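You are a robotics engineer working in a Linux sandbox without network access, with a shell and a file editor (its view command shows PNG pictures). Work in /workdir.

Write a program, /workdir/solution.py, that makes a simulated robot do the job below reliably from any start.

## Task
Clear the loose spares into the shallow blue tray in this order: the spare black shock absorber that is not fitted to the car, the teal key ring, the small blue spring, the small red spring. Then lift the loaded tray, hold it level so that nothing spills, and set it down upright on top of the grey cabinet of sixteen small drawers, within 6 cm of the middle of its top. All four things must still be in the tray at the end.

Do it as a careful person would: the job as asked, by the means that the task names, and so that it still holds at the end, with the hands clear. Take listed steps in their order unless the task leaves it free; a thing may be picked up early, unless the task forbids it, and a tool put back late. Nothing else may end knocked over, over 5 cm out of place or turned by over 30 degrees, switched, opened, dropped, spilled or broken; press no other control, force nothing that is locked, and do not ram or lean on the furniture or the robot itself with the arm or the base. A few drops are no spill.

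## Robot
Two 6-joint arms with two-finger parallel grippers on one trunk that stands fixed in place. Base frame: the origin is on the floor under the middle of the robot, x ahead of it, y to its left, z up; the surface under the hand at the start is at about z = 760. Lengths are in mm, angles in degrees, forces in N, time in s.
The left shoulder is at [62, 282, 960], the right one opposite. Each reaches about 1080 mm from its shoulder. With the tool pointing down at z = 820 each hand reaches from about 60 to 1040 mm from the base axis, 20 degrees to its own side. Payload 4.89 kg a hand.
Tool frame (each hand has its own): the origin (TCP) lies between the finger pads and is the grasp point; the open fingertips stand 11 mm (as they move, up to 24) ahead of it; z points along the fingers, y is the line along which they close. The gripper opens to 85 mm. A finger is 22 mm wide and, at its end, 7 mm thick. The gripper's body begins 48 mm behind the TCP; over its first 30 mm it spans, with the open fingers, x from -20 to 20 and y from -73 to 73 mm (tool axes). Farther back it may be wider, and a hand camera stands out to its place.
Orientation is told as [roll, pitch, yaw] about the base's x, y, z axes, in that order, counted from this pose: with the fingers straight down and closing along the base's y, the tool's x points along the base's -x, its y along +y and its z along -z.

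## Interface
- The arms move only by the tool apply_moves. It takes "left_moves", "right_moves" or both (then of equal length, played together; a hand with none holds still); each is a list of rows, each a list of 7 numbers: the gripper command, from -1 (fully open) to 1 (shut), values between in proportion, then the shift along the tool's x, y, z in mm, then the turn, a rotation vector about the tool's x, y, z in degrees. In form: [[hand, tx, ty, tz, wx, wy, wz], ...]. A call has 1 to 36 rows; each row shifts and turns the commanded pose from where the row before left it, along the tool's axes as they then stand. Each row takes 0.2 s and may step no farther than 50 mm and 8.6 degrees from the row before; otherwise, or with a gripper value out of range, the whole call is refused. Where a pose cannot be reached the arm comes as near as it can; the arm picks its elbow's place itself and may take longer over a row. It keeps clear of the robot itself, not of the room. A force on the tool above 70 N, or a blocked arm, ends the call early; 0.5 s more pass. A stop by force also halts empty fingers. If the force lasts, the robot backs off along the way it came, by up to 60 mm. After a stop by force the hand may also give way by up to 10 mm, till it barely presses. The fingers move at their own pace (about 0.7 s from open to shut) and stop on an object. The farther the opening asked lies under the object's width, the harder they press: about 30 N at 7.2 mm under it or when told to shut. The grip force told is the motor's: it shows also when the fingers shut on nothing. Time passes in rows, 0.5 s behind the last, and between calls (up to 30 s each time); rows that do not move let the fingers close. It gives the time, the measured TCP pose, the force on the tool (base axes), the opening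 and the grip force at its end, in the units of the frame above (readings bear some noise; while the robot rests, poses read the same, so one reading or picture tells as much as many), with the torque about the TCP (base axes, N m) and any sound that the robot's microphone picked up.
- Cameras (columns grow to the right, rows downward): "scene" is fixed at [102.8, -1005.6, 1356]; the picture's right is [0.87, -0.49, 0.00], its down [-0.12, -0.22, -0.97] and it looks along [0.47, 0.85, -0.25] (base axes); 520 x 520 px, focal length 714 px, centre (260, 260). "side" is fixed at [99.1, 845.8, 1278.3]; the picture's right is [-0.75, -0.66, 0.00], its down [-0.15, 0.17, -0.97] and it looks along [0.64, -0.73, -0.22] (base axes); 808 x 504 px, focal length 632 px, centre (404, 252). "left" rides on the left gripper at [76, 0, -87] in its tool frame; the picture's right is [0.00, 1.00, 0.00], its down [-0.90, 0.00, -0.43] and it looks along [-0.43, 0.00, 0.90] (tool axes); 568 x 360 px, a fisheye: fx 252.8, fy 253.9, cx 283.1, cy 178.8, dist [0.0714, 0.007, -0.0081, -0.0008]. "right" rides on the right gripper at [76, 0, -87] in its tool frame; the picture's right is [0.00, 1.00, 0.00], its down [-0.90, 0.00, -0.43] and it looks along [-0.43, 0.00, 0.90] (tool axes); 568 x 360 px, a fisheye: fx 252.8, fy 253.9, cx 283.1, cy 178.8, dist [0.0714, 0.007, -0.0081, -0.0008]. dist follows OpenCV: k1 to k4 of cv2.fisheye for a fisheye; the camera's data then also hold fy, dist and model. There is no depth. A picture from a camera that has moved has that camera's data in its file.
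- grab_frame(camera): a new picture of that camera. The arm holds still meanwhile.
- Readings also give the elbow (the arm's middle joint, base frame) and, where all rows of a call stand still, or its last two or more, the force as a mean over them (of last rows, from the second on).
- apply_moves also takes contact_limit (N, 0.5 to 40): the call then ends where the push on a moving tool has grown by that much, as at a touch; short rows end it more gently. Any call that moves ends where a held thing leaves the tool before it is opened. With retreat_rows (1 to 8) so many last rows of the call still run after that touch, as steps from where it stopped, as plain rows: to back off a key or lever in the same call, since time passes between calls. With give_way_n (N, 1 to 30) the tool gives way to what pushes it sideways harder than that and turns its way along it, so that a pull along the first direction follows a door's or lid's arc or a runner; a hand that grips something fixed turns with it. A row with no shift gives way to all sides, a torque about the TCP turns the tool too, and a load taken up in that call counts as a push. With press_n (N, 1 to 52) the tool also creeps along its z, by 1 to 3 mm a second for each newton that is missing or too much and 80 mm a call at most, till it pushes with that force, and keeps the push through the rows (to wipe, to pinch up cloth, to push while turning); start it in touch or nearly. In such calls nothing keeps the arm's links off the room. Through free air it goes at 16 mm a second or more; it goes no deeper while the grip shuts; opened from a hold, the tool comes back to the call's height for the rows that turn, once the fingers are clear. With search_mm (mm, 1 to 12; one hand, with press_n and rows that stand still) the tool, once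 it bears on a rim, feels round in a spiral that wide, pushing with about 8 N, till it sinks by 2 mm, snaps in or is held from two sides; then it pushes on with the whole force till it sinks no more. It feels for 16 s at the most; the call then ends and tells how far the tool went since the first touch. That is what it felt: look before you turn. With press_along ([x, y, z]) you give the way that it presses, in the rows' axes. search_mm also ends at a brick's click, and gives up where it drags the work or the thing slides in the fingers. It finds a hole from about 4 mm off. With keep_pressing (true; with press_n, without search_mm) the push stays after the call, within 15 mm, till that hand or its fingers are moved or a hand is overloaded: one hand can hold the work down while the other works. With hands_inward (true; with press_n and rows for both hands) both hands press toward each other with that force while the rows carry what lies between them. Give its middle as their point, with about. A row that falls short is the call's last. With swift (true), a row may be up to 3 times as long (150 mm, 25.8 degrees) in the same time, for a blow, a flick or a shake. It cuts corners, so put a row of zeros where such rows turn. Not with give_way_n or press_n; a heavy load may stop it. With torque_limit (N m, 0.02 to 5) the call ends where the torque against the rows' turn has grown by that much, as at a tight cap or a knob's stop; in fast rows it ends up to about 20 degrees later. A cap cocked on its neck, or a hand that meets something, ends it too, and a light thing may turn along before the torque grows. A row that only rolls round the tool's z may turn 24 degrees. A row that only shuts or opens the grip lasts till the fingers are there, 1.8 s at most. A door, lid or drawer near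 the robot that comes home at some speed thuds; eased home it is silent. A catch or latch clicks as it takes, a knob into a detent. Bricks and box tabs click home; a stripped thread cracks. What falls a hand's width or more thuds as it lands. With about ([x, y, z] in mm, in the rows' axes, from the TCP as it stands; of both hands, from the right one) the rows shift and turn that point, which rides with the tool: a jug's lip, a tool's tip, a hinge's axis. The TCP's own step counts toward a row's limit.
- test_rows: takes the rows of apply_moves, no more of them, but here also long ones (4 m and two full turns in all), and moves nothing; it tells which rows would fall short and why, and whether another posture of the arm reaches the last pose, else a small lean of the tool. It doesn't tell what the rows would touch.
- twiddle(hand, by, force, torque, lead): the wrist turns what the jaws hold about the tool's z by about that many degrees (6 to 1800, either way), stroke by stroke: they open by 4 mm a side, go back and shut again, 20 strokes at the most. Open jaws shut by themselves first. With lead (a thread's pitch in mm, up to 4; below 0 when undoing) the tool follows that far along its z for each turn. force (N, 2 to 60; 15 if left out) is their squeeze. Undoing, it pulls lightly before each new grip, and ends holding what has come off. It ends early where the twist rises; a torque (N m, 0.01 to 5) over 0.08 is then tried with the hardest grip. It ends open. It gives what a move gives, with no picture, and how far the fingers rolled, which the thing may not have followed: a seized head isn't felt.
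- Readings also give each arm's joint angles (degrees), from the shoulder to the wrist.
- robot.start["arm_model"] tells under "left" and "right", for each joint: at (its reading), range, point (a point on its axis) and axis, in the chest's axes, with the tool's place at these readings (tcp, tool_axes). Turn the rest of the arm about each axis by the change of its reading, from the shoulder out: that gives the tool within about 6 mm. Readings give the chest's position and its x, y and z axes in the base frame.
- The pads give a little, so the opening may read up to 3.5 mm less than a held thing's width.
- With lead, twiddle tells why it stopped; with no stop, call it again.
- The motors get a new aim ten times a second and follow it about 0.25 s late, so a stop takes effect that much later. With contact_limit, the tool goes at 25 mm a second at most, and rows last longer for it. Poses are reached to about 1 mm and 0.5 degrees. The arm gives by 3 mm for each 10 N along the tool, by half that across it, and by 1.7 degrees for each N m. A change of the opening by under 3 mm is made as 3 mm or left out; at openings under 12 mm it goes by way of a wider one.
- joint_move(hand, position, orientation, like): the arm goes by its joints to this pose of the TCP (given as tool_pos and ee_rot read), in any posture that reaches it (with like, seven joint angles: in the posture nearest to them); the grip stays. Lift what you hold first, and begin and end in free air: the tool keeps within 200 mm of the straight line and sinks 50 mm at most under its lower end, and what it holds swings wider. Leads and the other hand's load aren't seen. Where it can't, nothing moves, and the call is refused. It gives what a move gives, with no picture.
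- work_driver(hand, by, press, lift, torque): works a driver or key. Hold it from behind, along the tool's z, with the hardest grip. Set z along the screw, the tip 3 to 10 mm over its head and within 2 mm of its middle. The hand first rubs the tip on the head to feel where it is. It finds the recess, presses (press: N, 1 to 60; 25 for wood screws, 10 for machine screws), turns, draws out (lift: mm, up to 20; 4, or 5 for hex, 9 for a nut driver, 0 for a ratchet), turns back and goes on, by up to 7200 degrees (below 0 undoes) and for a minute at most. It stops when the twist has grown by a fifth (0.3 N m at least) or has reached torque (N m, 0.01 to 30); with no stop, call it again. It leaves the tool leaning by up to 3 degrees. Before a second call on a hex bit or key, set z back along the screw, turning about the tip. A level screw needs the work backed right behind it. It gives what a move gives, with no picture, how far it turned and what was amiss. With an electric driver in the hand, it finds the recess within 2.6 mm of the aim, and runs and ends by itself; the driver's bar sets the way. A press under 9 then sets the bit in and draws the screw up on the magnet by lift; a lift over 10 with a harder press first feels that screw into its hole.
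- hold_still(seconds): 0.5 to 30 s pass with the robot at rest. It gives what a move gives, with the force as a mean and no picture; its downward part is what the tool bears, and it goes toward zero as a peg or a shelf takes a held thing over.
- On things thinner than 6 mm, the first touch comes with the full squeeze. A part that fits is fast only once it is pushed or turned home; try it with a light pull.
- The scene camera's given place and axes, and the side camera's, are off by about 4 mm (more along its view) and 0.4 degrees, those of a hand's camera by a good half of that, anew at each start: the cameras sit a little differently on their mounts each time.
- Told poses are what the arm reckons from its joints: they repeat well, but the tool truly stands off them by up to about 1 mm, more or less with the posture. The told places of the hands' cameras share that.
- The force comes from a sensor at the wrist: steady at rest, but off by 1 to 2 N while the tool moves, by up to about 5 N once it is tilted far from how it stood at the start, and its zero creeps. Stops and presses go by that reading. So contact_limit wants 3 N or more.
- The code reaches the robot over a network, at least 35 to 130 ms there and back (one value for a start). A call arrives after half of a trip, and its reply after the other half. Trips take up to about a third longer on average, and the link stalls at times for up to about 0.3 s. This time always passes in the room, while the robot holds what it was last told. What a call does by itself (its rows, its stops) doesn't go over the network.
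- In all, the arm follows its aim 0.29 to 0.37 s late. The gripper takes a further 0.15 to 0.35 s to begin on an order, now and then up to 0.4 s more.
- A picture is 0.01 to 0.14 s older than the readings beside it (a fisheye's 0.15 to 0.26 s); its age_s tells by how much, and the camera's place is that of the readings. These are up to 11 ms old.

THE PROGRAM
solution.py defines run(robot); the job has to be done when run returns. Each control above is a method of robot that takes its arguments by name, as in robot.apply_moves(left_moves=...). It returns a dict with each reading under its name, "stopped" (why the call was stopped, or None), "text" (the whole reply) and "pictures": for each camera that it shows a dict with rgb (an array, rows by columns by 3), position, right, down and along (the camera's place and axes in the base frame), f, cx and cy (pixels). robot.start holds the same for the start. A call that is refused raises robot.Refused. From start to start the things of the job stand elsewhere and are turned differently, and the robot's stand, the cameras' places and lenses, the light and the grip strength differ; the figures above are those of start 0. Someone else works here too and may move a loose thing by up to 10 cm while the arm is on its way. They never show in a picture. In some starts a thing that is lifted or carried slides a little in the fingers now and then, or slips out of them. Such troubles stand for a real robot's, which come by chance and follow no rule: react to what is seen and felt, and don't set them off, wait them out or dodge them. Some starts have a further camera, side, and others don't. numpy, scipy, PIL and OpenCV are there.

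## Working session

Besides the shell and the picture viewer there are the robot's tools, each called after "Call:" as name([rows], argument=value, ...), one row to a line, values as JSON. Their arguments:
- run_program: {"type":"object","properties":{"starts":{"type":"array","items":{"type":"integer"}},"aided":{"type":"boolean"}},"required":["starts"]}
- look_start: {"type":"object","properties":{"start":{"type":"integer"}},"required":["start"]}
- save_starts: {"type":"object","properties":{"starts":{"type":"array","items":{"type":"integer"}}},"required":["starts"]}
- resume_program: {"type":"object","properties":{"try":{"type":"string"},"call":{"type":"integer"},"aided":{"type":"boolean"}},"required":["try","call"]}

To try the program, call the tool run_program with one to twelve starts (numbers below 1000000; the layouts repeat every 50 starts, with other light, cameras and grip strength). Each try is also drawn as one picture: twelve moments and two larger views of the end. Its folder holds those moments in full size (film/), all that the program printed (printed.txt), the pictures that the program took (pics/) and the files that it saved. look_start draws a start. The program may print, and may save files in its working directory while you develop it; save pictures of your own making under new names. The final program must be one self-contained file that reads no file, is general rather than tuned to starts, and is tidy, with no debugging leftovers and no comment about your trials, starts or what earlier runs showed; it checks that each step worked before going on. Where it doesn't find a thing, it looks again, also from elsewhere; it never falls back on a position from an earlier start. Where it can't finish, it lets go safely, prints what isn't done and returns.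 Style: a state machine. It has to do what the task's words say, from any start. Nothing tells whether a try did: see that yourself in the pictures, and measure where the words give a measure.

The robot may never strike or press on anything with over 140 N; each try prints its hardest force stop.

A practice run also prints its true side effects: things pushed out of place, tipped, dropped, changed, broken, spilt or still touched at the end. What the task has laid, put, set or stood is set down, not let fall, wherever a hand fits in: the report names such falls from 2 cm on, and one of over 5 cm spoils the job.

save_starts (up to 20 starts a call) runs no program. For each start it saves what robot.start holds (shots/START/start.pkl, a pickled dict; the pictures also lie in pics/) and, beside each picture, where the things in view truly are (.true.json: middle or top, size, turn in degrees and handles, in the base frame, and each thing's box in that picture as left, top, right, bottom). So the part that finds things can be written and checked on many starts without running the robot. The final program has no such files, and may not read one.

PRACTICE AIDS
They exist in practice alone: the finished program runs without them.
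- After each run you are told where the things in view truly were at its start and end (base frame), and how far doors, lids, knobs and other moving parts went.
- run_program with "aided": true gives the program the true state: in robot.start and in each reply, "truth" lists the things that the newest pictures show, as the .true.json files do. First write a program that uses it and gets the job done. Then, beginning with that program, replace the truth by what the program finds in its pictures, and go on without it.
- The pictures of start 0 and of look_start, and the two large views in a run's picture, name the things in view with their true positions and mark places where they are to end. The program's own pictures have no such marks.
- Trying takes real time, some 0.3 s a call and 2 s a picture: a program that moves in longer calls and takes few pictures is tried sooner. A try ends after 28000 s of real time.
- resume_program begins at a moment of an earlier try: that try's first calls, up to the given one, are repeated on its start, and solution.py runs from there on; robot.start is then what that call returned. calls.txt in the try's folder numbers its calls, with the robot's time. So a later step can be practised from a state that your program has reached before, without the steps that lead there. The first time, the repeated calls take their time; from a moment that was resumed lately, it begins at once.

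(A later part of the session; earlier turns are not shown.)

```bash
cd /workdir; cat src/e_arm.py
```

```text
# ---------------------------------------------------------------- the arms

def hand_spheres(opening):
    """The gripper, its camera and the wrist's last link as (x, y, z, radius, margin)."""
    tip, half = fingertip_depth(opening), opening / 2
    spheres = [(0, 0, -72, 26, 15), (-44, 0, -97, 24, 15), (84, 0, -97, 23, 15)]
    spheres += [(0, 0, z, 41, 15) for z in range(-125, -270, -35)]
    for side in (1, -1):
        spheres += [(x, side * (half + 3.5), tip - 4, 4, 5) for x in (-7.5, 0, 7.5)]
        spheres += [(x, side * (half + 7), tip - back, 7, 6)
                    for x in (-4, 4) for back in (13, 24, 35)]
        spheres += [(x, side * (half + 14), tip - 48, 13, 9) for x in (-7, 7)]
        spheres += [(0, side * (0.6 * half + 30), tip - 68, 19, 12),
                    (0, side * (0.25 * half + 44), -78, 21, 15)]
    return np.array(spheres, float)


@dataclass
class Load:
    """What a hand holds: a box standing on a pose in the tool frame, and the jaws' opening."""
    pose: Pose
    size: np.ndarray
    width: float

    def spheres(self):
        radius = min(self.size) / 2
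        spans = [np.linspace(radius - s / 2, s / 2 - radius, int(s / 20) + 1) for s in self.size]
        centres = self.pose.outward(box_corners(*spans[:2], (self.size[2] / 2,)))
        return np.column_stack([centres, np.tile([radius, 8], (len(centres), 1))])


class Arm:
    """One arm: its readings, its camera, a model of its links, and plain moves."""
    UPPER_ARM, FOREARM, SIDE_STEP, WRIST_STEP, TOOL_LENGTH = 425.0, 392.0, 134.0, 100.0, 242.0
    LONGEST_REACH, WRIST_RANGE = 810.0, 172.0

    def __init__(self, robot, name):
        self.robot, self.name, self.side = robot, name, 1 if name == "left" else -1
        self.shoulder = np.add(robot.start["chest position"],
                               robot.start["arm_model"][name]["point"][0])
        self.rest = Pose.tool([380.0, 380.0 * self.side, 1200.0])
        self.asked_opening = FULL_OPENING
        self.mount_error, self.white = np.zeros(3), None
        self.load = None
        self.first_views = []
        self._read(robot.start)

    def _read(self, reply):
        turn = Rotation.from_euler("xyz", reply[f"{self.name}_ee_rot"], degrees=True)
        self.pose = Pose(np.array(reply[f"{self.name}_tool_pos"], float),
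                         turn.as_matrix() @ FINGERS_DOWN)
        self.opening = float(np.clip(reply[f"{self.name}_gripper_width"], 0, FULL_OPENING))

    def spheres(self, poses, opening, load=None):
        """Spheres round the arm at each pose, and how hard each pose is to take (inf: not)."""
        at, axes = np.array([p.at for p in poses]), np.array([p.axes for p in poses])
        along = axes[:, :, 2]
        wrist = at - self.TOOL_LENGTH * along
        out = wrist - self.shoulder
        radius = np.hypot(out[:, 0], out[:, 1])
        bearing = (np.arctan2(out[:, 1], out[:, 0])
                   + self.side * np.arcsin(np.minimum(self.SIDE_STEP / radius, 1)))
        ahead = np.column_stack([np.cos(bearing), np.sin(bearing), np.zeros(len(at))])
        left = np.cross(UP, ahead)
        link = unit(np.cross(along, left))
        knee = wrist - self.WRIST_STEP * link
        forearm_end = knee + self.side * self.SIDE_STEP * left
        span = forearm_end - self.shoulder
        reach = np.linalg.norm(span, axis=1, keepdims=True)
        part = (self.UPPER_ARM ** 2 - self.FOREARM ** 2 + reach ** 2) / (2 * reach)
        rise = np.sqrt(np.maximum(self.UPPER_ARM ** 2 - part ** 2, 0))
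        elbow = self.shoulder + unit(span) * part + np.cross(unit(span), left) * rise
        links = [knee + t * link for t in (-20, 15, 55)]
        links += [knee + self.side * t * left for t in (45, 90, 125, 150)]
        links += [forearm_end + t * (elbow - forearm_end) for t in np.arange(0.12, 1, 0.14)]
        hand = np.vstack([hand_spheres(opening)] + ([load.spheres()] if load else []))
        centres = np.concatenate([at[:, None] + hand[:, :3] @ axes.transpose(0, 2, 1),
                                  np.stack(links, axis=1)], axis=1)
        radii = np.append(hand[:, 3], np.full(len(links), 46.0))
        margins = np.append(hand[:, 4], np.full(len(links), 25.0))
        twist = np.degrees(np.arccos(np.clip(-(axes[:, :, 0] * link).sum(axis=1), -1, 1)))
        reach = reach[:, 0]
        strain = (0.3 * (twist / 180) ** 2 + 3 * ramp(twist, 130, self.WRIST_RANGE) ** 2
                  + ramp(reach, 770, self.LONGEST_REACH) ** 2
                  + 2 * ramp(reach, 800, self.LONGEST_REACH) ** 2)
        possible = ((reach < self.LONGEST_REACH) & (reach > 230) & (radius > 200)
                    & (twist < self.WRIST_RANGE))
        return (centres, radii, margins), np.where(possible, strain, np.inf)

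    def follow(self, poses, **options):
        """Move through poses, one row each. Returns why the move stopped early, or None."""
        command = float(1 - 2 * self.asked_opening / FULL_OPENING)
        for first in range(0, len(poses), 36):
            part = poses[first:first + 36]
            rows = [[command, *before.inward(pose.at).tolist(), *before.turn_to(pose).tolist()]
                    for before, pose in zip([self.pose, *part], part)]
            try:
                reply = self.robot.apply_moves(**{f"{self.name}_moves": rows}, **options)
            except self.robot.Refused as refusal:
                return str(refusal)
            self._read(reply)
            if reply["stopped"]:
                return reply["stopped"]
            if np.linalg.norm(self.pose.at - part[-1].at) > 8:
                return "it fell short"
        return None

    def shift(self, *legs, step=8.0, **options):
        """Move by these vectors one after the other, without turning."""
        path = [self.pose]
        for leg in filter(np.any, legs):
            path += path[-1].steps_to(path[-1].shifted(leg), step, 5.0)
        return self.follow(path[1:], **options)

    def grip(self, opening):
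        """Open or shut the jaws and wait for them; returns the opening that they came to."""
        if opening != self.asked_opening:
            self.asked_opening = opening
            self.follow([self.pose])
        return self.opening

    @property
    def held(self):
        """The pose of the load."""
        return self.pose @ self.load.pose

    def release(self, opening):
        """Let go of the load; returns its pose."""
        pose, self.load = self.held, None
        self.grip(opening)
        return pose

    def look(self):
        picture = self.robot.grab_frame(camera=self.name)["pictures"][self.name]
        view = View(picture, self.pose, self.opening, self.mount_error, self.white)
        self.white = view.white if self.white is None else self.white
        if self.first_views is not None:
            self.first_views.append(view)
        return view

    def calibrate(self):
        """Measure the camera's place in the views so far, and return them corrected for it."""
        views, self.first_views = self.first_views, None
        self.mount_error = measure_mount_error(views)
        return [View(v.picture, v.tool, v.opening, self.mount_error, self.white) for v in views]


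# ---------------------------------------------------------------- planning

def pose_costs(room, arm, poses, opening, load=None, ignore=(), care=4):
    spheres, strain = arm.spheres(poses, opening, load)
    return strain + care * room.risk(*spheres, ignore) ** 2


def eased_path(start, goal, pace, whole_turns=0, bow=(0, 0, 0)):
    """Poses from start to goal that set off and arrive gently, bowed out by a vector.

    The turn about the vertical is kept apart from the lean, so a level load stays level.
    """
    yaw = wrapped(goal.yaw - start.yaw) + 360 * whole_turns
    lean = start.turn_to(Pose(goal.at, turned(UP, -yaw) @ goal.axes))
    way = np.linalg.norm(goal.at - start.at) + np.pi * np.linalg.norm(bow)
    rows = max(way / 42, (abs(yaw) + np.linalg.norm(lean)) / 7.5) / pace
    if rows < 0.01:
        return []
    count = int(rows) + 3
    speeds = np.minimum(np.minimum(np.arange(1, count + 1), np.arange(count, 0, -1)) / 2, 1)
    parts = (np.cumsum(speeds) / speeds.sum())[:, None]
    points = start.at + parts * (goal.at - start.at) + np.sin(np.pi * parts) * bow
    axes = (Rotation.from_rotvec(parts * yaw * UP, degrees=True).as_matrix() @ start.axes
            @ Rotation.from_rotvec(parts * lean, degrees=True).as_matrix())
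    return [Pose(*frame) for frame in zip(points, axes)]


def routes(start, goal, pace):
    """Ways from one pose to another: straight, bowed, or up, over and down."""
    def corner(end, height, pull):
        return Pose(np.array([max(end.at[0] - pull, min(end.at[0], 420)), end.at[1], height]),
                    end.axes)

    other_way = -np.sign(wrapped(goal.yaw - start.yaw))
    for whole_turns, pull in product((0, other_way), (0, 120, 240)):
        for lift in (0, 40):
            yield eased_path(start, goal, pace, whole_turns, (-pull / 2, 0, lift))
        for lift in (0, 30, 60, 110, 180, 260):
            height = max(start.at[2], goal.at[2]) + lift
            up, down = corner(start, height, pull), corner(goal, height, pull)
            yield (eased_path(start, up, pace) + eased_path(up, down, pace, whole_turns)
                   + eased_path(down, goal, pace))


def plan_route(room, arm, goal):
    """The best way for the tool to the goal, or None."""
    best_cost, best = np.inf, None
    for path in routes(arm.pose, goal, pace=0.6 if arm.load else 1.0):
        if not path:
            return []
        if len(path) >= best_cost:
            continue
        (centres, radii, margins), strain = arm.spheres(path, arm.opening, arm.load)
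        if np.isinf(strain[2:]).any() or np.isinf(room.risk(centres[2:], radii, margins)).any():
            continue
        between = (centres[1:] + centres[:-1]) / 2
        risk = room.risk(np.concatenate([centres[2:], between[1:]]), radii + 8, margins + 2)
        cost = 10 * (np.minimum(risk, 10) ** 2).sum() + len(path)
        if cost < best_cost:
            best_cost, best = cost, path
    return best


def way_out(room, arm, lengths, next_grasps=()):
    """The level shift, of one of these lengths, after which a load lifts most freely.

    Given grasps of the load where it is now, the shift has to suit one of them as well.
    """
    shifts = np.array([length * turned(UP, yaw)[:, 0]
                       for length, yaw in product(lengths, range(0, 360, 20))])
    stages = [(0.3, 3), (0.6, 3), (1, 3), (1, 15), (1, 30), (1, HOVER)]
    poses = [arm.pose.shifted(part * shift + rise * UP)
             for shift, (part, rise) in product(shifts, stages)]
    costs = np.minimum(pose_costs(room, arm, poses, arm.opening, arm.load), 50)
    costs = costs.reshape(len(shifts), -1).mean(axis=1) + np.linalg.norm(shifts, axis=1) / 90
    for index, shift in enumerate(shifts):
        grasps = [replace(grasp, pose=grasp.pose.shifted(shift)) for grasp in next_grasps]
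        costs[index] += np.log1p(min([g.cost for g in ranked(room, grasps, (), care=10)] + [50]))
    return shifts[costs.argmin()]


def viewing_poses(room, arm, point, seen_at, yaws):
    """Clear tool poses of one orientation that have the point at each of seen_at in the tool
    frame, or as much to one side. Returns their cost and the poses; yaws are in order of liking.
    """
    poses, costs = [], []
    for (rank, yaw), pitch, roll, aside in product(enumerate(yaws), range(0, 45, 8),
                                                   (0, -15, 15), (0, -40, 40)):
        axes = Pose.tool(point, yaw, pitch, roll).axes
        poses += [Pose(point - axes @ np.add(at, (0, aside, 0)), axes) for at in seen_at]
        costs.append(0.15 * rank + (pitch / 25) ** 2 + (roll / 20) ** 2 + (aside / 50) ** 2)
    costs += pose_costs(room, arm, poses, arm.opening, arm.load).reshape(len(costs), -1).sum(axis=1)
    first = costs.argmin() * len(seen_at)
    return costs.min(), poses[first:first + len(seen_at)]


@dataclass
class Grasp:
    """A tool pose, the opening on the way there, the width gripped, and the skew to it."""
    arm: Arm
    pose: Pose
    opening: float
    width: float
    cost: float
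    skew: float = 0.0


def jaws_at(point, ground, yaw, pitch, roll, width):
    """The tool pose whose jaws, shut to width, hold the point with their lowest corner at ground."""
    axes = Pose.tool(point, yaw, pitch, roll).axes
    tip = np.array([np.clip(pitch / 5, -6, 6), 0, fingertip_depth(width)])
    corners = box_corners((-11, 11), (-width / 2 - 7, width / 2 + 7), (tip[2],))
    height = ground - ((corners - tip) @ axes[2]).min()
    on_axis = point + axes[:, 2] * (height - point[2]) / axes[2, 2]
    return Pose(on_axis - axes @ tip, axes)


def ranked(room, grasps, ignore, care=4):
    """The grasps that can be reached, also from above, the cheapest first."""
    for arm, opening, width in {(grasp.arm, grasp.opening, grasp.width) for grasp in grasps}:
        group = [g for g in grasps if (g.arm, g.opening, g.width) == (arm, opening, width)]
        costs = [pose_costs(room, arm, [g.pose.shifted(lift * UP) for g in group], jaws,
                            ignore=ignore, care=care)
                 for lift, jaws in ((HOVER, opening), (0, opening), (0, width))]
        for grasp, cost in zip(group, np.max(costs, axis=0)):
            grasp.cost += cost
    return sorted((g for g in grasps if np.isfinite(g.cost)), key=lambda g: g.cost)


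def tip_height(spare, place):
    """How far above the ground the fingertips take a spare."""
    return 9.0 if place.upright else 0.7 if spare.kind == "fob" else 2.0


def footprint(spare, size):
    """Points on the ground that a spare covers, in its own frame."""
    points = ground_grid(-size / 2, size / 2 + 0.1, 2.0, 0).reshape(-1, 3)
    x, y = np.abs(points[:, 0]), np.abs(points[:, 1])
    if spare.kind == "shock":
        return points[(x < 25) | (y < 4)]
    if spare.kind == "fob":
        ring_and_chain = ground_grid((8, -6), (33, 19), 2.0, 0).reshape(-1, 3)
        return np.vstack([points[x / 22 + y / 16 < 1.1], ring_and_chain])
    return points[np.hypot(x, y) < size[0] / 2 + 1]


def overhung(room, spare, place):
    """Whether something stands out over a spare, so that it cannot be lifted straight up."""
    points = place.pose.outward(footprint(spare, place.size)) + place.size[2] * UP
    return room.gaps(np.vstack([points + 12 * UP, points + 35 * UP]), (spare,)).min() < 1.5


def spare_holds(spare, place):
    """Where jaws can close on a spare, as (cost, point, skew, opening).

    Best is squarely across its middle; the jaws square up a spare that lies a little askew.
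    """
    if place.upright:
        return [(0.0, place.middle, skew, spare.width + 15) for skew in range(-90, 90, 15)]
    alongs, skews = {"shock": ({0: 0, -14: 0.8, 10: 0.8}, (0, 8, 25)),
                     "fob": ({-4: 0, -13: 1.0}, (0, 10, 20, 35)),
                     "spring": ({0: 0}, (0, 10, 20, 90))}[spare.kind]
    body, holds = footprint(spare, place.size), []
    for along, skew in product(alongs, sorted({*skews, *(-skew for skew in skews)})):
        jaws = Pose.level([along, 0, place.size[2] / 2], skew)
        x, y, _ = jaws.inward(body).T
        between = y[np.abs(x) < 11.5]
        point = (place.pose @ jaws).outward([0, (between.max() + between.min()) / 2, 0])
        cost = alongs[along] + 2.5 * (1 - np.exp(-(skew / 30) ** 2))
        span = round(max(np.ptp(between), spare.width))
        holds += [(cost, point, skew, span + 15), (cost + 0.6, point, skew, span + 9)]
    return sorted(holds, key=lambda hold: hold[0])


def leaning_grasps(arms, spare, place, hold, rolls=(0,)):
    """One hold on a spare, by either arm, either way round, and at various leans."""
    cost, point, skew, opening = hold
    ground = place.pose.at[2] + tip_height(spare, place)
    grasps = []
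    for flip, pitch, roll in product((0, 180), range(-36, 37, 6), rolls):
        pose = jaws_at(point, ground, place.pose.yaw + skew + flip, pitch, roll, spare.width)
        lean = (pitch / 22) ** 2 + (roll / 5) ** 2 + cost * abs(pitch) / 40
        grasps += [Grasp(arm, pose, opening, spare.width, cost + lean, skew) for arm in arms]
    return grasps


def spare_grasps(room, arms, spare, place):
    """The better ways to take a spare from above, the cheapest first."""
    rolls = (0, -4, 4) if spare.kind == "fob" else (0, -4, 4, -8, 8)
    best = []
    for hold in spare_holds(spare, place):
        if best and hold[0] > best[0].cost + 1:
            break
        grasps = ranked(room, leaning_grasps(arms, spare, place, hold, rolls), (spare,), care=10)
        best = sorted(best + grasps, key=lambda grasp: grasp.cost)
    return best


def fingertip_presses(room, arms, spare, place):
    """Ways to set the shut fingertips on a flat spare, to slide it: grasps of no width."""
    presses = []
    for along, yaw, pitch in product((0, -8, 8), range(0, 360, 15), range(-36, 37, 12)):
        point = place.pose.outward([along, 0, place.size[2]])
        pose = jaws_at(point, point[2], yaw, pitch, 0, 0)
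        cost = 1.2 + (along / 12) ** 2 + (pitch / 30) ** 2
        presses += [Grasp(arm, pose, 0, 0, cost) for arm in arms]
    return ranked(room, presses, (spare,), care=10)


def tray_grasps(room, arms, tray, pitches, pinches=False):
    """Ways to take the tray across its width or, with pinches, by one of its walls."""
    holds = [([x, 0], 0, TRAY_SIZE[1], FULL_OPENING, 2.5, (x / 25) ** 2)
             for x in range(-24, 25, 12)]
    if pinches:
        ends = (TRAY_SIZE - TRAY_WALL) / 2
        for side, along in product((1, -1), (-20, 0, 20)):
            cost = 0.5 + (along / 25) ** 2
            holds += [([along, side * ends[1]], 0, TRAY_WALL, 17.0, 6.0, cost),
                      ([side * ends[0], along / 2], 90, TRAY_WALL, 17.0, 6.0, cost + 0.3)]
    grasps = []
    for (spot, yaw, width, opening, lift, cost), flip, pitch in product(holds, (0, 180), pitches):
        pose = tray @ jaws_at(np.array([*spot, 11.0]), lift, yaw + flip, pitch, 0, width)
        grasps += [Grasp(arm, pose, opening, width, cost + (pitch / 40) ** 2) for arm in arms]
    return ranked(room, grasps, ("tray",))


def cabinet_spot(room, arm, tray_in_hand):
    """The tool pose that stands the held tray near the middle of the cabinet, with its cost."""
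    poses, costs = [], []
    for x, y, yaw in product((0, -8, -16), (-15, 0, 15), range(0, 360, 10)):
        tray = room.cabinet @ Pose.level([x, y, CABINET_SIZE[2]], yaw)
        poses.append(tray @ tray_in_hand.inverse())
        costs.append((x / 25) ** 2 + (y / 30) ** 2)
    costs = costs + pose_costs(room, arm, [p.shifted(SKIM * UP) for p in poses],
                               FULL_OPENING, ignore=("tray",))
    return costs.min(), poses[costs.argmin()]


def final_grasps(room, arms, tray, count=1):
    """The best few grasps of the tray from which the same arm can stand it on the cabinet."""
    best = []
    for grasp in tray_grasps(room, arms, tray, (-28, -22, -16, 0, 16, 22, 28)):
        if len(best) == count and grasp.cost >= best[-1].cost:
            break
        grasp.cost += cabinet_spot(room, grasp.arm, grasp.pose.inverse() @ tray)[0]
        if np.isfinite(grasp.cost):
            best = sorted(best + [grasp], key=lambda g: g.cost)[:count]
    return best


def tray_handicap(room, arms, tray):
    """How awkward it is to load the tray where it stands, and to take it up from there."""
    over = [tray @ Pose.tool([x, 0, 30], yaw) for x in (-20, 20) for yaw in (90, -90)]
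    loading = pose_costs(room, arms[1], over, 25.0, ignore=("tray", *room.contents))
    loading = loading.reshape(2, 2).min(axis=1).max()
    taking = min((grasp.cost for grasp in final_grasps(room, arms, tray)), default=np.inf)
    return loading + taking + tray.tilt


def open_spots(room, near):
    """Points on the bench within easy reach, the most open and the nearest first."""
    spots = ground_grid((460, -200), (760, 260), 15.0, BENCH_Z).reshape(-1, 3)
    clearance = np.minimum(room.gaps(spots + 8 * UP, ignore=("tray", *room.contents)), 130)
    return spots[np.argsort(0.1 * np.linalg.norm(spots - near, axis=1) - clearance)]


def better_stand(room, arms, grasp):
    """A clear, handy place on the bench to which this grasp can bring the tray, or None."""
    in_hand = grasp.pose.inverse() @ room.tray
    best_cost, best = np.inf, None
    for spot, turn in product(open_spots(room, room.tray.at)[:12:4], range(-90, 91, 30)):
        tray = Pose.level(spot, room.tray.yaw + turn)
        cost = (turn / 150) ** 2 + pose_costs(room, grasp.arm, [tray @ in_hand.inverse()],
                                              grasp.opening, ignore=("tray", *room.contents))[0]
        if cost < best_cost:
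            cost += tray_handicap(room, arms, tray)
        if cost < best_cost:
            best_cost, best = cost, tray
    return best


def tray_spot(room, arm, spare, load, slack):
    """The tool pose that lays the held spare on a free part of the tray's floor, with its cost.

    The spare is given slack at both ends. Where walls or earlier spares leave the fingers no
    room, the pose is a little higher.
    """
    grid = ground_grid((-100, -100), (100, 100), 1.0, 0)
    beyond = np.maximum(np.abs(grid[..., 0]) - TRAY_SIZE[0] / 2,
                        np.abs(grid[..., 1]) - TRAY_SIZE[1] / 2) + TRAY_WALL
    heights = np.where(beyond > -1, TRAY_SIZE[2] - TRAY_FLOOR, 0.0)
    for other, place in room.contents.items():
        index = (place.pose.outward(footprint(other, place.size))[:, :2] + 100).round().astype(int)
        np.maximum.at(heights, tuple(np.clip(index, 0, 199).T), place.size[2])
    heights = ndimage.maximum_filter(heights, 3)
    room_left = ndimage.distance_transform_edt(heights == 0)

    opening = load.width + RELEASE_GAP
    tip = fingertip_depth(opening)
    fingers = np.array([[x, side * (opening / 2 + y), tip - back] for side in (1, -1)
                        for x, (y, back) in product((-11, -4, 4, 11), ((0, 0), (7, 0), (7, 10)))]
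                       + [[x, side * (opening / 2 + 13.5), tip - 5]
                          for side, x in product((1, -1), (-8, 0, 8))])
    fingers, body = load.pose.inward(fingers), footprint(spare, load.size)
    loose = np.vstack([body + [slack, 0, 0], body - [slack, 0, 0]])
    spots = ground_grid((-38, -26), (39, 27), 2.0, 0).reshape(-1, 1, 3)
    poses, costs = [], []
    for yaw in range(0, 360, 10):
        def under(field, points):
            index = (spots + points @ turned(UP, yaw).T + 100).round().astype(int)
            return field[index[..., 0], index[..., 1]]

        raised = np.maximum(under(heights, fingers) + 0.5 - fingers[:, 2], 0).max(axis=1)
        rests_on = under(heights, body).max(axis=1)
        cost = (np.maximum(raised, rests_on) / 6 + 3 * (rests_on > 0)
                + 50 * (under(beyond, body).max(axis=1) > -1)
                + 2 * ramp(under(room_left, body).min(axis=1), 5, 0) ** 2
                + 2 * ramp(under(beyond, loose).max(axis=1), -3, 1) ** 2
                + 0.3 * ramp(under(room_left, fingers).min(axis=1), 3, 0)
                - (spare.kind != "spring") * np.minimum(np.abs(spots[:, 0, 0]), 22) / 7)
        for index in np.argsort(cost)[:4]:
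            lift = TRAY_FLOOR + max(raised[index], rests_on[index])
            spot = Pose.level(spots[index, 0] + lift * UP, yaw)
            poses.append(room.tray @ spot @ load.pose.inverse())
            costs.append(cost[index])
    costs = costs + pose_costs(room, arm, poses, opening, ignore=("tray", *room.contents))
    costs += arm.spheres([pose.shifted(HOVER * UP) for pose in poses], opening)[1]
    return costs.min(), poses[costs.argmin()]
```

```bash
cd /workdir; cat src/f_job.py
```

```text
# ---------------------------------------------------------------- the job

class Setback(Exception):
    """A step did not work; the job goes on from a fresh look."""


class Job:
    """The state machine. A state is a method that returns the next state, or None at the end.

    choose -> find_cabinet, scan_bench                       (what is where)
           -> locate, look_round -> pick -> put -> inspect   (once for each spare)
           -> take_tray or shift_tray -> set_tray -> inspect (to the cabinet, or to a handier place)
           -> finish
    A setback in any state leads to recover, and too many of them to give_up.
    """
    HIGH_VIEWS = (((500, 200, 1250), 0, 15), ((700, 250, 1250), 0, 15))
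    BENCH_VIEWS = {
        "left": (((600, 380, 1000), -30, 0), ((720, 230, 980), -90, 0), ((760, -40, 960), -25, 15),
                 ((620, 20, 980), -90, 0), ((450, 100, 1000), 0, 0)),
        "right": (((430, -300, 1000), 0, 0), ((640, -400, 940), 45, 0), ((790, -200, 930), 10, 10),
                  ((740, -100, 960), 110, 0), ((620, -200, 980), 90, 0))}
    SEARCH_SHIFTS = np.array([(0, 0, 0), (-30, 70, 20), (-50, -70, 20)])
    MOST_STEPS, MOST_SETBACKS = 160, 20

    def __init__(self, robot):
        self.arms = Arm(robot, "left"), Arm(robot, "right")
        self.room = Room()
        self.spare = self.stand = self.taken_from = None
        self.laid, self.hidden, self.inspected = {}, set(), True
        self.tries, self.tried_grasps, self.views = Counter(), [], []

    def run(self):
        state = self.choose
        while state is not None:
            self.tries["step"] += 1
            if self.tries["step"] > self.MOST_STEPS or self.tries["setback"] > self.MOST_SETBACKS:
                state = self.give_up
            try:
                state = state()
            except Setback as setback:
                print(f"Setback: {setback}.")
                self.tries["setback"] += 1
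                state = self.recover

    # ---- moves and looks that the states share

    def go(self, arm, goal):
        """Take an arm to a pose, with the other one out of its way."""
        for other in self.arms:
            if other is not arm and np.linalg.norm(other.pose.at - other.rest.at) > 20:
                self.travel(other, other.rest)
        self.travel(arm, goal)

    def travel(self, arm, goal):
        path = plan_route(self.room, arm, goal)
        if path is None:
            raise Setback(f"there is no clear way for the {arm.name} arm")
        stopped = arm.follow(path)
        self.check_grip(arm)
        if stopped:
            raise Setback(f"the {arm.name} arm stopped: {stopped}")

    def lower(self, arm, goal, feel=0.0, up=UP):
        """Come down to the goal, and by feel farther; returns how far above it a touch came."""
        near = goal.shifted(3 * up)
        path = arm.pose.steps_to(near.shifted(18 * up), 5.0, 2.0)
        path += path[-1].steps_to(near, 2.0, 2.0)
        path += near.steps_to(goal.shifted(-feel * up), 0.8, 2.0)
        arm.follow(path, contact_limit=4)
        self.check_grip(arm)
        return arm.pose.at[2] - goal.at[2]

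    def lift(self, arm, *legs):
        arm.shift(*legs, step=6)
        self.check_grip(arm)

    def close_on(self, arm, pose, size, width):
        arm.grip(0)
        arm.load = Load(arm.pose.inverse() @ pose, size, max(arm.opening, width - 4))
        self.check_grip(arm)

    def check_grip(self, arm):
        if arm.load and arm.opening < 0.6 * arm.load.width:
            self.lose_load(arm)

    def lose_load(self, arm):
        """The load is not in the hand: it is to be looked for under it, and in the tray if near."""
        room, spare = self.room, self.spare
        below = Pose.level(room.ground_under(arm.held.at), arm.held.yaw)
        if spare is None:
            room.tray, self.inspected = below, False
        else:
            room.spares[spare] = Place(below, arm.load.size)
            if room.tray and np.linalg.norm(below.at - room.tray.at) < 150:
                room.contents[spare] = Place(Pose.level(TRAY_FLOOR * UP), spare.size)
                self.inspected = False
        arm.load = None
        raise Setback(f"the {spare.name if spare else 'tray'} is not in the hand")

    def best_of(self, grasps):
        """The cheapest grasp, counting against each how like it is to those already tried."""
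        def likeness(pose):
            return sum(np.exp(-(np.linalg.norm(pose.at - old.at)
                                + np.linalg.norm(pose.turn_to(old))) / 15)
                       for old in self.tried_grasps)

        if not grasps:
            raise Setback("there is no room for a grasp")
        grasps = sorted(grasps, key=lambda grasp: grasp.cost)[:200]
        best = min(grasps, key=lambda grasp: grasp.cost + 1.5 * likeness(grasp.pose))
        self.tried_grasps.append(best.pose)
        self.arm = best.arm
        return best

    def look_at(self, arms, point, seen_at, yaws, most_cost=50):
        """Views of a point by the arm that is best placed for it; none if neither is."""
        plans = [(*viewing_poses(self.room, arm, point, seen_at, yaws), arm) for arm in arms]
        cost, poses, arm = min(plans, key=lambda plan: plan[0] - plan[2].side * point[1] / 400)
        views = []
        for pose in poses if cost < most_cost else ():
            self.go(arm, pose)
            views.append(arm.look())
        return views

    def bench_views(self, shift):
        views = []
        for arm in self.arms:
            poses = [Pose.tool(at + shift, *angles) for at, *angles in self.BENCH_VIEWS[arm.name]]
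            for pose, cost in zip(poses, pose_costs(self.room, arm, poses, arm.opening, arm.load)):
                if cost < 4:
                    self.go(arm, pose)
                    views.append(arm.look())
        return views

    def look_at_tray(self, arm, aside=0):
        """Find the tray from close above, after a search round its last place if need be."""
        room = self.room
        if self.tray_is_up:
            close, searches = (0, aside, 85), [(0, 70, 100), (0, -70, 100)]
        else:
            close, searches = (50, aside, 105), [(40, 0, 220), (90, 120, 220), (0, -120, 220)]
        seen_at = close
        for _ in range(6):
            last = room.tray
            yaws = sorted(range(-150, 151, 30), key=lambda y: abs(wrapped(y - arm.pose.yaw - 180)))
            views = self.look_at([arm], last.at + 10 * UP, [seen_at], yaws)
            tray = views and find_tray(views, last.at - 190, last.at + 190,
                                       room.ground_under(last.at)[2])
            if tray:
                room.tray = tray.facing_like(last)
                if seen_at is close and np.linalg.norm(tray.at - last.at) < 30:
                    return views[0]
                seen_at = close
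            elif searches:
                seen_at = searches.pop(0)
            else:
                break
        room.tray, self.inspected = None, False
        raise Setback("the tray is not where it was")

    def confirm_tray(self, arm):
        """Look for the tray under the hand; returns the motion from where it was thought to be."""
        last = self.room.tray
        tray = fit_tray([arm.look()], last, reaches=(12, 8, 5, 5))
        if tray is None or np.linalg.norm(tray.at - last.at) > 6:
            raise Setback("the tray has moved")
        self.room.tray = tray
        return tray @ last.inverse()

    def tray_has_slid(self, arm):
        """Make sure that the tray is in the hand, and note it if it sits otherwise there."""
        view, thought = arm.look(), arm.held
        for reach in (12, 30):
            tray = fit_tray([view], thought, free=range(6), reaches=(reach, 12, 8, 5, 3, 3))
            if tray is not None and np.linalg.norm(tray.at - thought.at) < 20:
                if np.linalg.norm([tray.at - thought.at, thought.turn_to(tray)]) < 7:
                    return False
                arm.load.pose = arm.pose.inverse() @ tray
                return True
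        if arm.opening < 1.5:
            self.lose_load(arm)
        return False

    @property
    def tray_is_up(self):
        return self.room.tray is not None and self.room.tray.at[2] > self.room.cabinet_top[2] - 20

    # ---- states: what is where

    def choose(self):
        room = self.room
        if room.cabinet is None:
            return self.find_cabinet
        if self.arm.load:
            return self.set_tray if not self.spare else self.put if room.tray else self.scan_bench
        if room.tray and not self.inspected:
            return self.inspect
        self.spare = next((spare for spare in SPARES if spare not in room.contents), None)
        if room.tray is None:
            return self.scan_bench
        if self.tray_is_up:
            centred = np.linalg.norm(room.tray.at - room.cabinet_top) < 50
            if self.spare is None:
                return self.finish if centred else self.take_tray
            return self.shift_tray if self.spare in room.spares else self.scan_bench
        if self.tries["shift"] < 4 and tray_handicap(room, self.arms, room.tray) > 2.5:
            return self.shift_tray
        if self.spare is None:
            return self.take_tray
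        return self.locate if self.spare in room.spares else self.scan_bench

    def find_cabinet(self):
        left, right = self.arms
        if self.tries["cabinet"] == len(self.SEARCH_SHIFTS):
            return self.give_up
        shift = self.SEARCH_SHIFTS[self.tries["cabinet"]]
        self.tries["cabinet"] += 1
        for arm in (right, left):
            self.travel(arm, arm.rest)
            arm.look()
        views = []
        for at, yaw, pitch in self.HIGH_VIEWS:
            self.go(left, Pose.tool(at + shift, yaw, pitch))
            views.append(left.look())
        self.room.cabinet = find_cabinet(views)
        return self.choose

    def scan_bench(self):
        """Look over the bench for the tray and for the spares whose places are not known."""
        room = self.room
        if self.tries["scan"] == len(self.SEARCH_SHIFTS):
            return self.give_up
        views = self.bench_views(self.SEARCH_SHIFTS[self.tries["scan"]])
        self.tries["scan"] += 1
        all_views = views
        if room.clutter is None:
            all_views = [view for arm in self.arms for view in arm.calibrate()]
            views = [view for view in all_views if view.origin[2] < 1200]
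            room.cabinet = fit_cabinet(all_views, room.cabinet) or room.cabinet
            room.clutter = Clutter(room.cabinet)
        room.tray = room.tray or find_tray(views, (250, -550), (1100, 550))
        known = {*room.spares, *room.contents, self.arm.load and self.spare}
        for spare in (spare for spare in SPARES if spare not in known):
            place = room.find_spare(views, spare, BENCH_Z + 15)
            if place is not None:
                room.spares[spare] = place
            elif spare in self.laid and self.tries["scan"] == len(self.SEARCH_SHIFTS):
                room.contents[spare] = self.laid[spare]
                self.hidden.add(spare)
        room.take_in(all_views)
        if room.tray and (self.arm.load or self.spare in (None, *room.spares, *room.contents)):
            self.tries["scan"] = 0
        return self.choose

    def inspect(self):
        """See that the spares which are taken to be in the tray are there, and where."""
        room = self.room
        unseen = set(room.contents)
        for aside in (0, 45, -45):
            seen = spares_in_tray(self.look_at_tray(self.arm, aside), room.tray)
            for spare in unseen & seen.keys():
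                place = room.contents[spare]
                place.pose = seen[spare].facing_like(place.pose)
                room.spares.pop(spare, None)
            unseen -= seen.keys()
            self.hidden -= seen.keys()
            if unseen <= self.hidden:
                break
        for spare in unseen - self.hidden:
            print(f"The {spare.name} does not show in the tray.")
            del room.contents[spare]
        self.inspected = True
        return self.choose

    # ---- states: a spare

    def locate(self):
        """Find the spare from close by, in two views."""
        room, spare = self.room, self.spare
        last = room.spares[spare].middle
        for height, yaws in ((125, (0, -30, 30, -60, 60, -90, 90)), (190, (90, -90, 60, -60, 0))):
            self.views = self.look_at(self.arms, last, ((30, 55, height), (30, -55, height)), yaws)
            place = room.find_spare(self.views, spare, last[2], near=last)
            if place is None:
                continue
            room.spares[spare] = place
            room.take_in(self.views)
            if np.linalg.norm(place.middle - last) > (5 if height > 150 else 40):
                return self.locate
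            crowded = room.clutter.distance(place.middle[None] + 25 * UP)[0] < 50
            return self.look_round if crowded else self.pick
        del room.spares[spare]
        raise Setback(f"the {spare.name} is not where it was")

    def look_round(self):
        """See a spare among other things from both sides too, to learn where fingers have room."""
        room, spare = self.room, self.spare
        place, views = room.spares[spare], []
        for yaws in ((90, 120, 60), (-90, -120, -60)):
            views += self.look_at(self.arms, place.middle, [(10, 0, 115)], yaws, most_cost=6)
        room.spares[spare] = room.find_spare(self.views + views, spare, place.middle[2]) or place
        room.take_in(views)
        return self.pick

    def pick(self):
        room, spare = self.room, self.spare
        place = room.spares[spare]
        grasps = spare_grasps(room, self.arms, spare, place)
        if spare.kind == "fob" and self.tries["draw out"] < 4:
            grasps += fingertip_presses(room, self.arms, spare, place)
        grasp = self.best_of(grasps)
        arm = grasp.arm
        arm.grip(grasp.opening)
        self.go(arm, grasp.pose.shifted(HOVER * UP))
        if grasp.width == 0:
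            return self.draw_out(grasp.pose)
        seen = [s for s in sightings(arm.look(), spare, place.middle[2]) if s.miss(place.middle) < 6]
        if not seen:
            raise Setback(f"the {spare.name} does not show under the hand")
        shift = seen[0].at_height(place.middle[2]) - place.middle
        above = self.lower(arm, grasp.pose.shifted(shift), feel=0 if place.upright else 12)
        if above > 4:
            raise Setback(f"something is in the way of the {spare.name}")
        if not place.upright:
            rise = (above + tip_height(spare, place)
                    + fingertip_depth(grasp.width) - fingertip_depth(grasp.opening))
            shift = seen[0].at_height(place.middle[2] + rise) - place.middle
            arm.shift(grasp.pose.at + shift - arm.pose.at)
        squared = Pose.level(place.pose.at + shift, place.pose.yaw + grasp.skew)
        self.close_on(arm, squared, place.size, spare.width)
        del room.spares[spare]
        askew = abs(arm.opening - spare.width) > 3
        if (askew or overhung(room, spare, place)) and self.tries["regrip", spare] < 4:
            self.tries["regrip", spare] += 1
            arm.shift(UP)
            return self.slide_clear((15, 35), grasp.opening, contact_limit=8)
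        self.lift(arm, HOVER * UP)
        return self.put

    def draw_out(self, pose):
        """Slide a flat spare, under the shut fingertips, to where there is room to grasp it."""
        room, spare, arm = self.room, self.spare, self.arm
        self.tries["draw out"] += 1
        if abs(self.lower(arm, pose, feel=8)) > 4:
            raise Setback(f"the fingertips did not come down on the {spare.name}")
        place = room.spares.pop(spare)
        arm.load = Load(arm.pose.inverse() @ place.pose, place.size, 0)
        down = (-UP @ arm.pose.axes).tolist()
        return self.slide_clear((25, 45, 65), 0, press_n=4, press_along=down)

    def slide_clear(self, lengths, opening, **options):
        """Slide the spare in or under the hand to where it can be taken well, and leave it."""
        spare, arm = self.spare, self.arm
        place = Place(arm.held, arm.load.size)
        grasps = leaning_grasps(self.arms, spare, place, spare_holds(spare, place)[0])
        arm.shift(way_out(self.room, arm, lengths, grasps), step=4, **options)
        self.room.spares[spare] = Place(arm.release(opening), place.size)
        arm.shift(HOVER * UP)
        arm.grip(FULL_OPENING)
        return self.locate

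    def put(self):
        room, spare, arm = self.room, self.spare, self.arm
        self.look_at_tray(arm)
        slack = (2 if spare.kind == "spring" else 5) + 5 * self.tries["put", spare]
        cost, goal = tray_spot(room, arm, spare, arm.load, slack)
        if not np.isfinite(cost):
            raise Setback("the hand cannot reach into the tray")
        self.go(arm, goal.shifted(35 * UP))
        goal = self.confirm_tray(arm) @ goal
        above = self.lower(arm, goal, feel=3)
        self.confirm_tray(arm)
        if above > (8 if self.tries["put", spare] < 2 else 19):
            self.tries["put", spare] += 1
            raise Setback(f"the {spare.name} met something above the tray's floor")
        size = arm.load.size
        pose = room.tray.inverse() @ arm.release(arm.opening + RELEASE_GAP)
        self.laid[spare] = room.contents[spare] = Place(pose, size)
        self.inspected = False
        arm.shift(HOVER * UP)
        arm.grip(FULL_OPENING)
        return self.inspect

    # ---- states: the tray

    def shift_tray(self):
        """Take up the tray, by a wall if need be, to stand it where there is room round it."""
        def grasps():
            return tray_grasps(self.room, self.arms, self.room.tray, (-20, 0, 20), pinches=True)

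        self.tries["shift"] += 1
        self.look_at_tray(next((grasp.arm for grasp in grasps()), self.arm))
        grasp = self.best_of(grasps())
        stand = better_stand(self.room, self.arms, grasp)
        if stand is None:
            raise Setback("there is no better place for the tray")
        return self.take_up(grasp, stand)

    def take_tray(self):
        """Take up the loaded tray across its width, to carry it to the cabinet."""
        def grasps(count):
            return final_grasps(self.room, self.arms, self.room.tray, count)

        self.look_at_tray(next((grasp.arm for grasp in grasps(1)), self.arm))
        return self.take_up(self.best_of(grasps(3)), None)

    def take_up(self, grasp, stand):
        room, arm = self.room, grasp.arm
        self.spare, self.stand = None, stand
        arm.grip(grasp.opening)
        up = room.tray.axes[:, 2]
        self.go(arm, grasp.pose.shifted(HOVER * up))
        if self.lower(arm, self.confirm_tray(arm) @ grasp.pose, up=up) > 3:
            raise Setback("something is in the way of the tray")
        self.confirm_tray(arm)
        self.close_on(arm, room.tray, TRAY_SIZE, grasp.width)
        self.taken_from, room.tray = room.tray, None
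        self.lift(arm, 3 * UP, way_out(room, arm, (0, 12, 25)), (SKIM - 3) * UP)
        return self.set_tray

    def set_tray(self):
        """Carry the tray level to its stand on the bench or, with none, to the cabinet."""
        room, arm = self.room, self.arm
        self.tray_has_slid(arm)
        if np.linalg.norm(arm.held.at - self.taken_from.at) < 60 and self.tries["regrip"] < 2:
            fingertips = arm.load.pose.inward(finger_pad(arm.opening, 1))[:, 2].min()
            if fingertips > TRAY_SIZE[2] / 2:
                self.tries["regrip"] += 1
                self.stand = self.taken_from
        goal = self.tray_goal(arm)
        for back, height in [(0, SKIM)] if self.stand else [(170, HOVER), (0, SKIM)]:
            self.go(arm, goal.shifted(height * UP - back * room.cabinet.axes[:, 0]))
            if self.tray_has_slid(arm):
                return self.set_tray
        if self.lower(arm, goal, feel=8) > 16:
            raise Setback("something is under the tray")
        held = arm.release(min(arm.opening + 14, FULL_OPENING))
        room.tray, self.inspected = Pose.level(room.ground_under(held.at), held.yaw), False
        arm.shift(SKIM * UP, step=6)
        if not self.tray_is_up:
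            arm.shift((HOVER - SKIM) * UP)
            arm.grip(FULL_OPENING)
        return self.inspect

    def tray_goal(self, arm):
        if self.stand is not None:
            return self.stand @ arm.load.pose.inverse()
        cost, goal = cabinet_spot(self.room, arm, arm.load.pose)
        if not np.isfinite(cost):
            self.stand = self.taken_from
            raise Setback("the tray has turned in the hand, and needs a new grip")
        return goal

    # ---- states: setbacks and the end

    def recover(self):
        room, arm = self.room, self.arm
        if not arm.load:
            arm.grip(max(arm.asked_opening, 20))
        if room.cabinet is not None:
            height = arm.pose.at[2] - room.ground_under(arm.pose.at)[2]
            if height < HOVER + 15:
                arm.shift((SKIM if arm.pose.at[2] > room.cabinet_top[2] else HOVER) * UP)
        self.check_grip(arm)
        if not arm.load:
            arm.grip(FULL_OPENING)
        return self.choose

    def give_up(self):
        """Set down what is held, and tell what is left to do."""
        room, arm = self.room, self.arm
        if arm.load:
            spot = Pose.level(open_spots(room, arm.held.at)[0], arm.held.yaw)
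            goal = spot @ arm.load.pose.inverse()
            with suppress(Setback):
                self.go(arm, goal.shifted(HOVER * UP))
            if arm.load:
                with suppress(Setback):
                    self.lower(arm, goal.shifted((arm.pose.at - goal.at) * (1 - UP)), feel=10)
            arm.load = None
            arm.grip(min(arm.opening + 14, FULL_OPENING))
            arm.shift(HOVER * UP)
        undone = [f"the {spare.name} is not in the tray" for spare in SPARES
                  if spare not in room.contents]
        print("Not done:", "; ".join(undone + ["the tray is not set on the cabinet."]))
        return self.park()

    def finish(self):
        for spare in self.hidden:
            print(f"The {spare.name} was laid in the tray, but could not be made out there again.")
        off = np.linalg.norm(self.room.tray.at - self.room.cabinet_top)
        print(f"Done: the loaded tray stands {off:.0f} mm from the middle of the cabinet's top.")
        return self.park()

    def park(self):
        for arm in self.arms:
            with suppress(Setback):
                self.travel(arm, arm.rest)


def run(robot):
    Job(robot).run()
```

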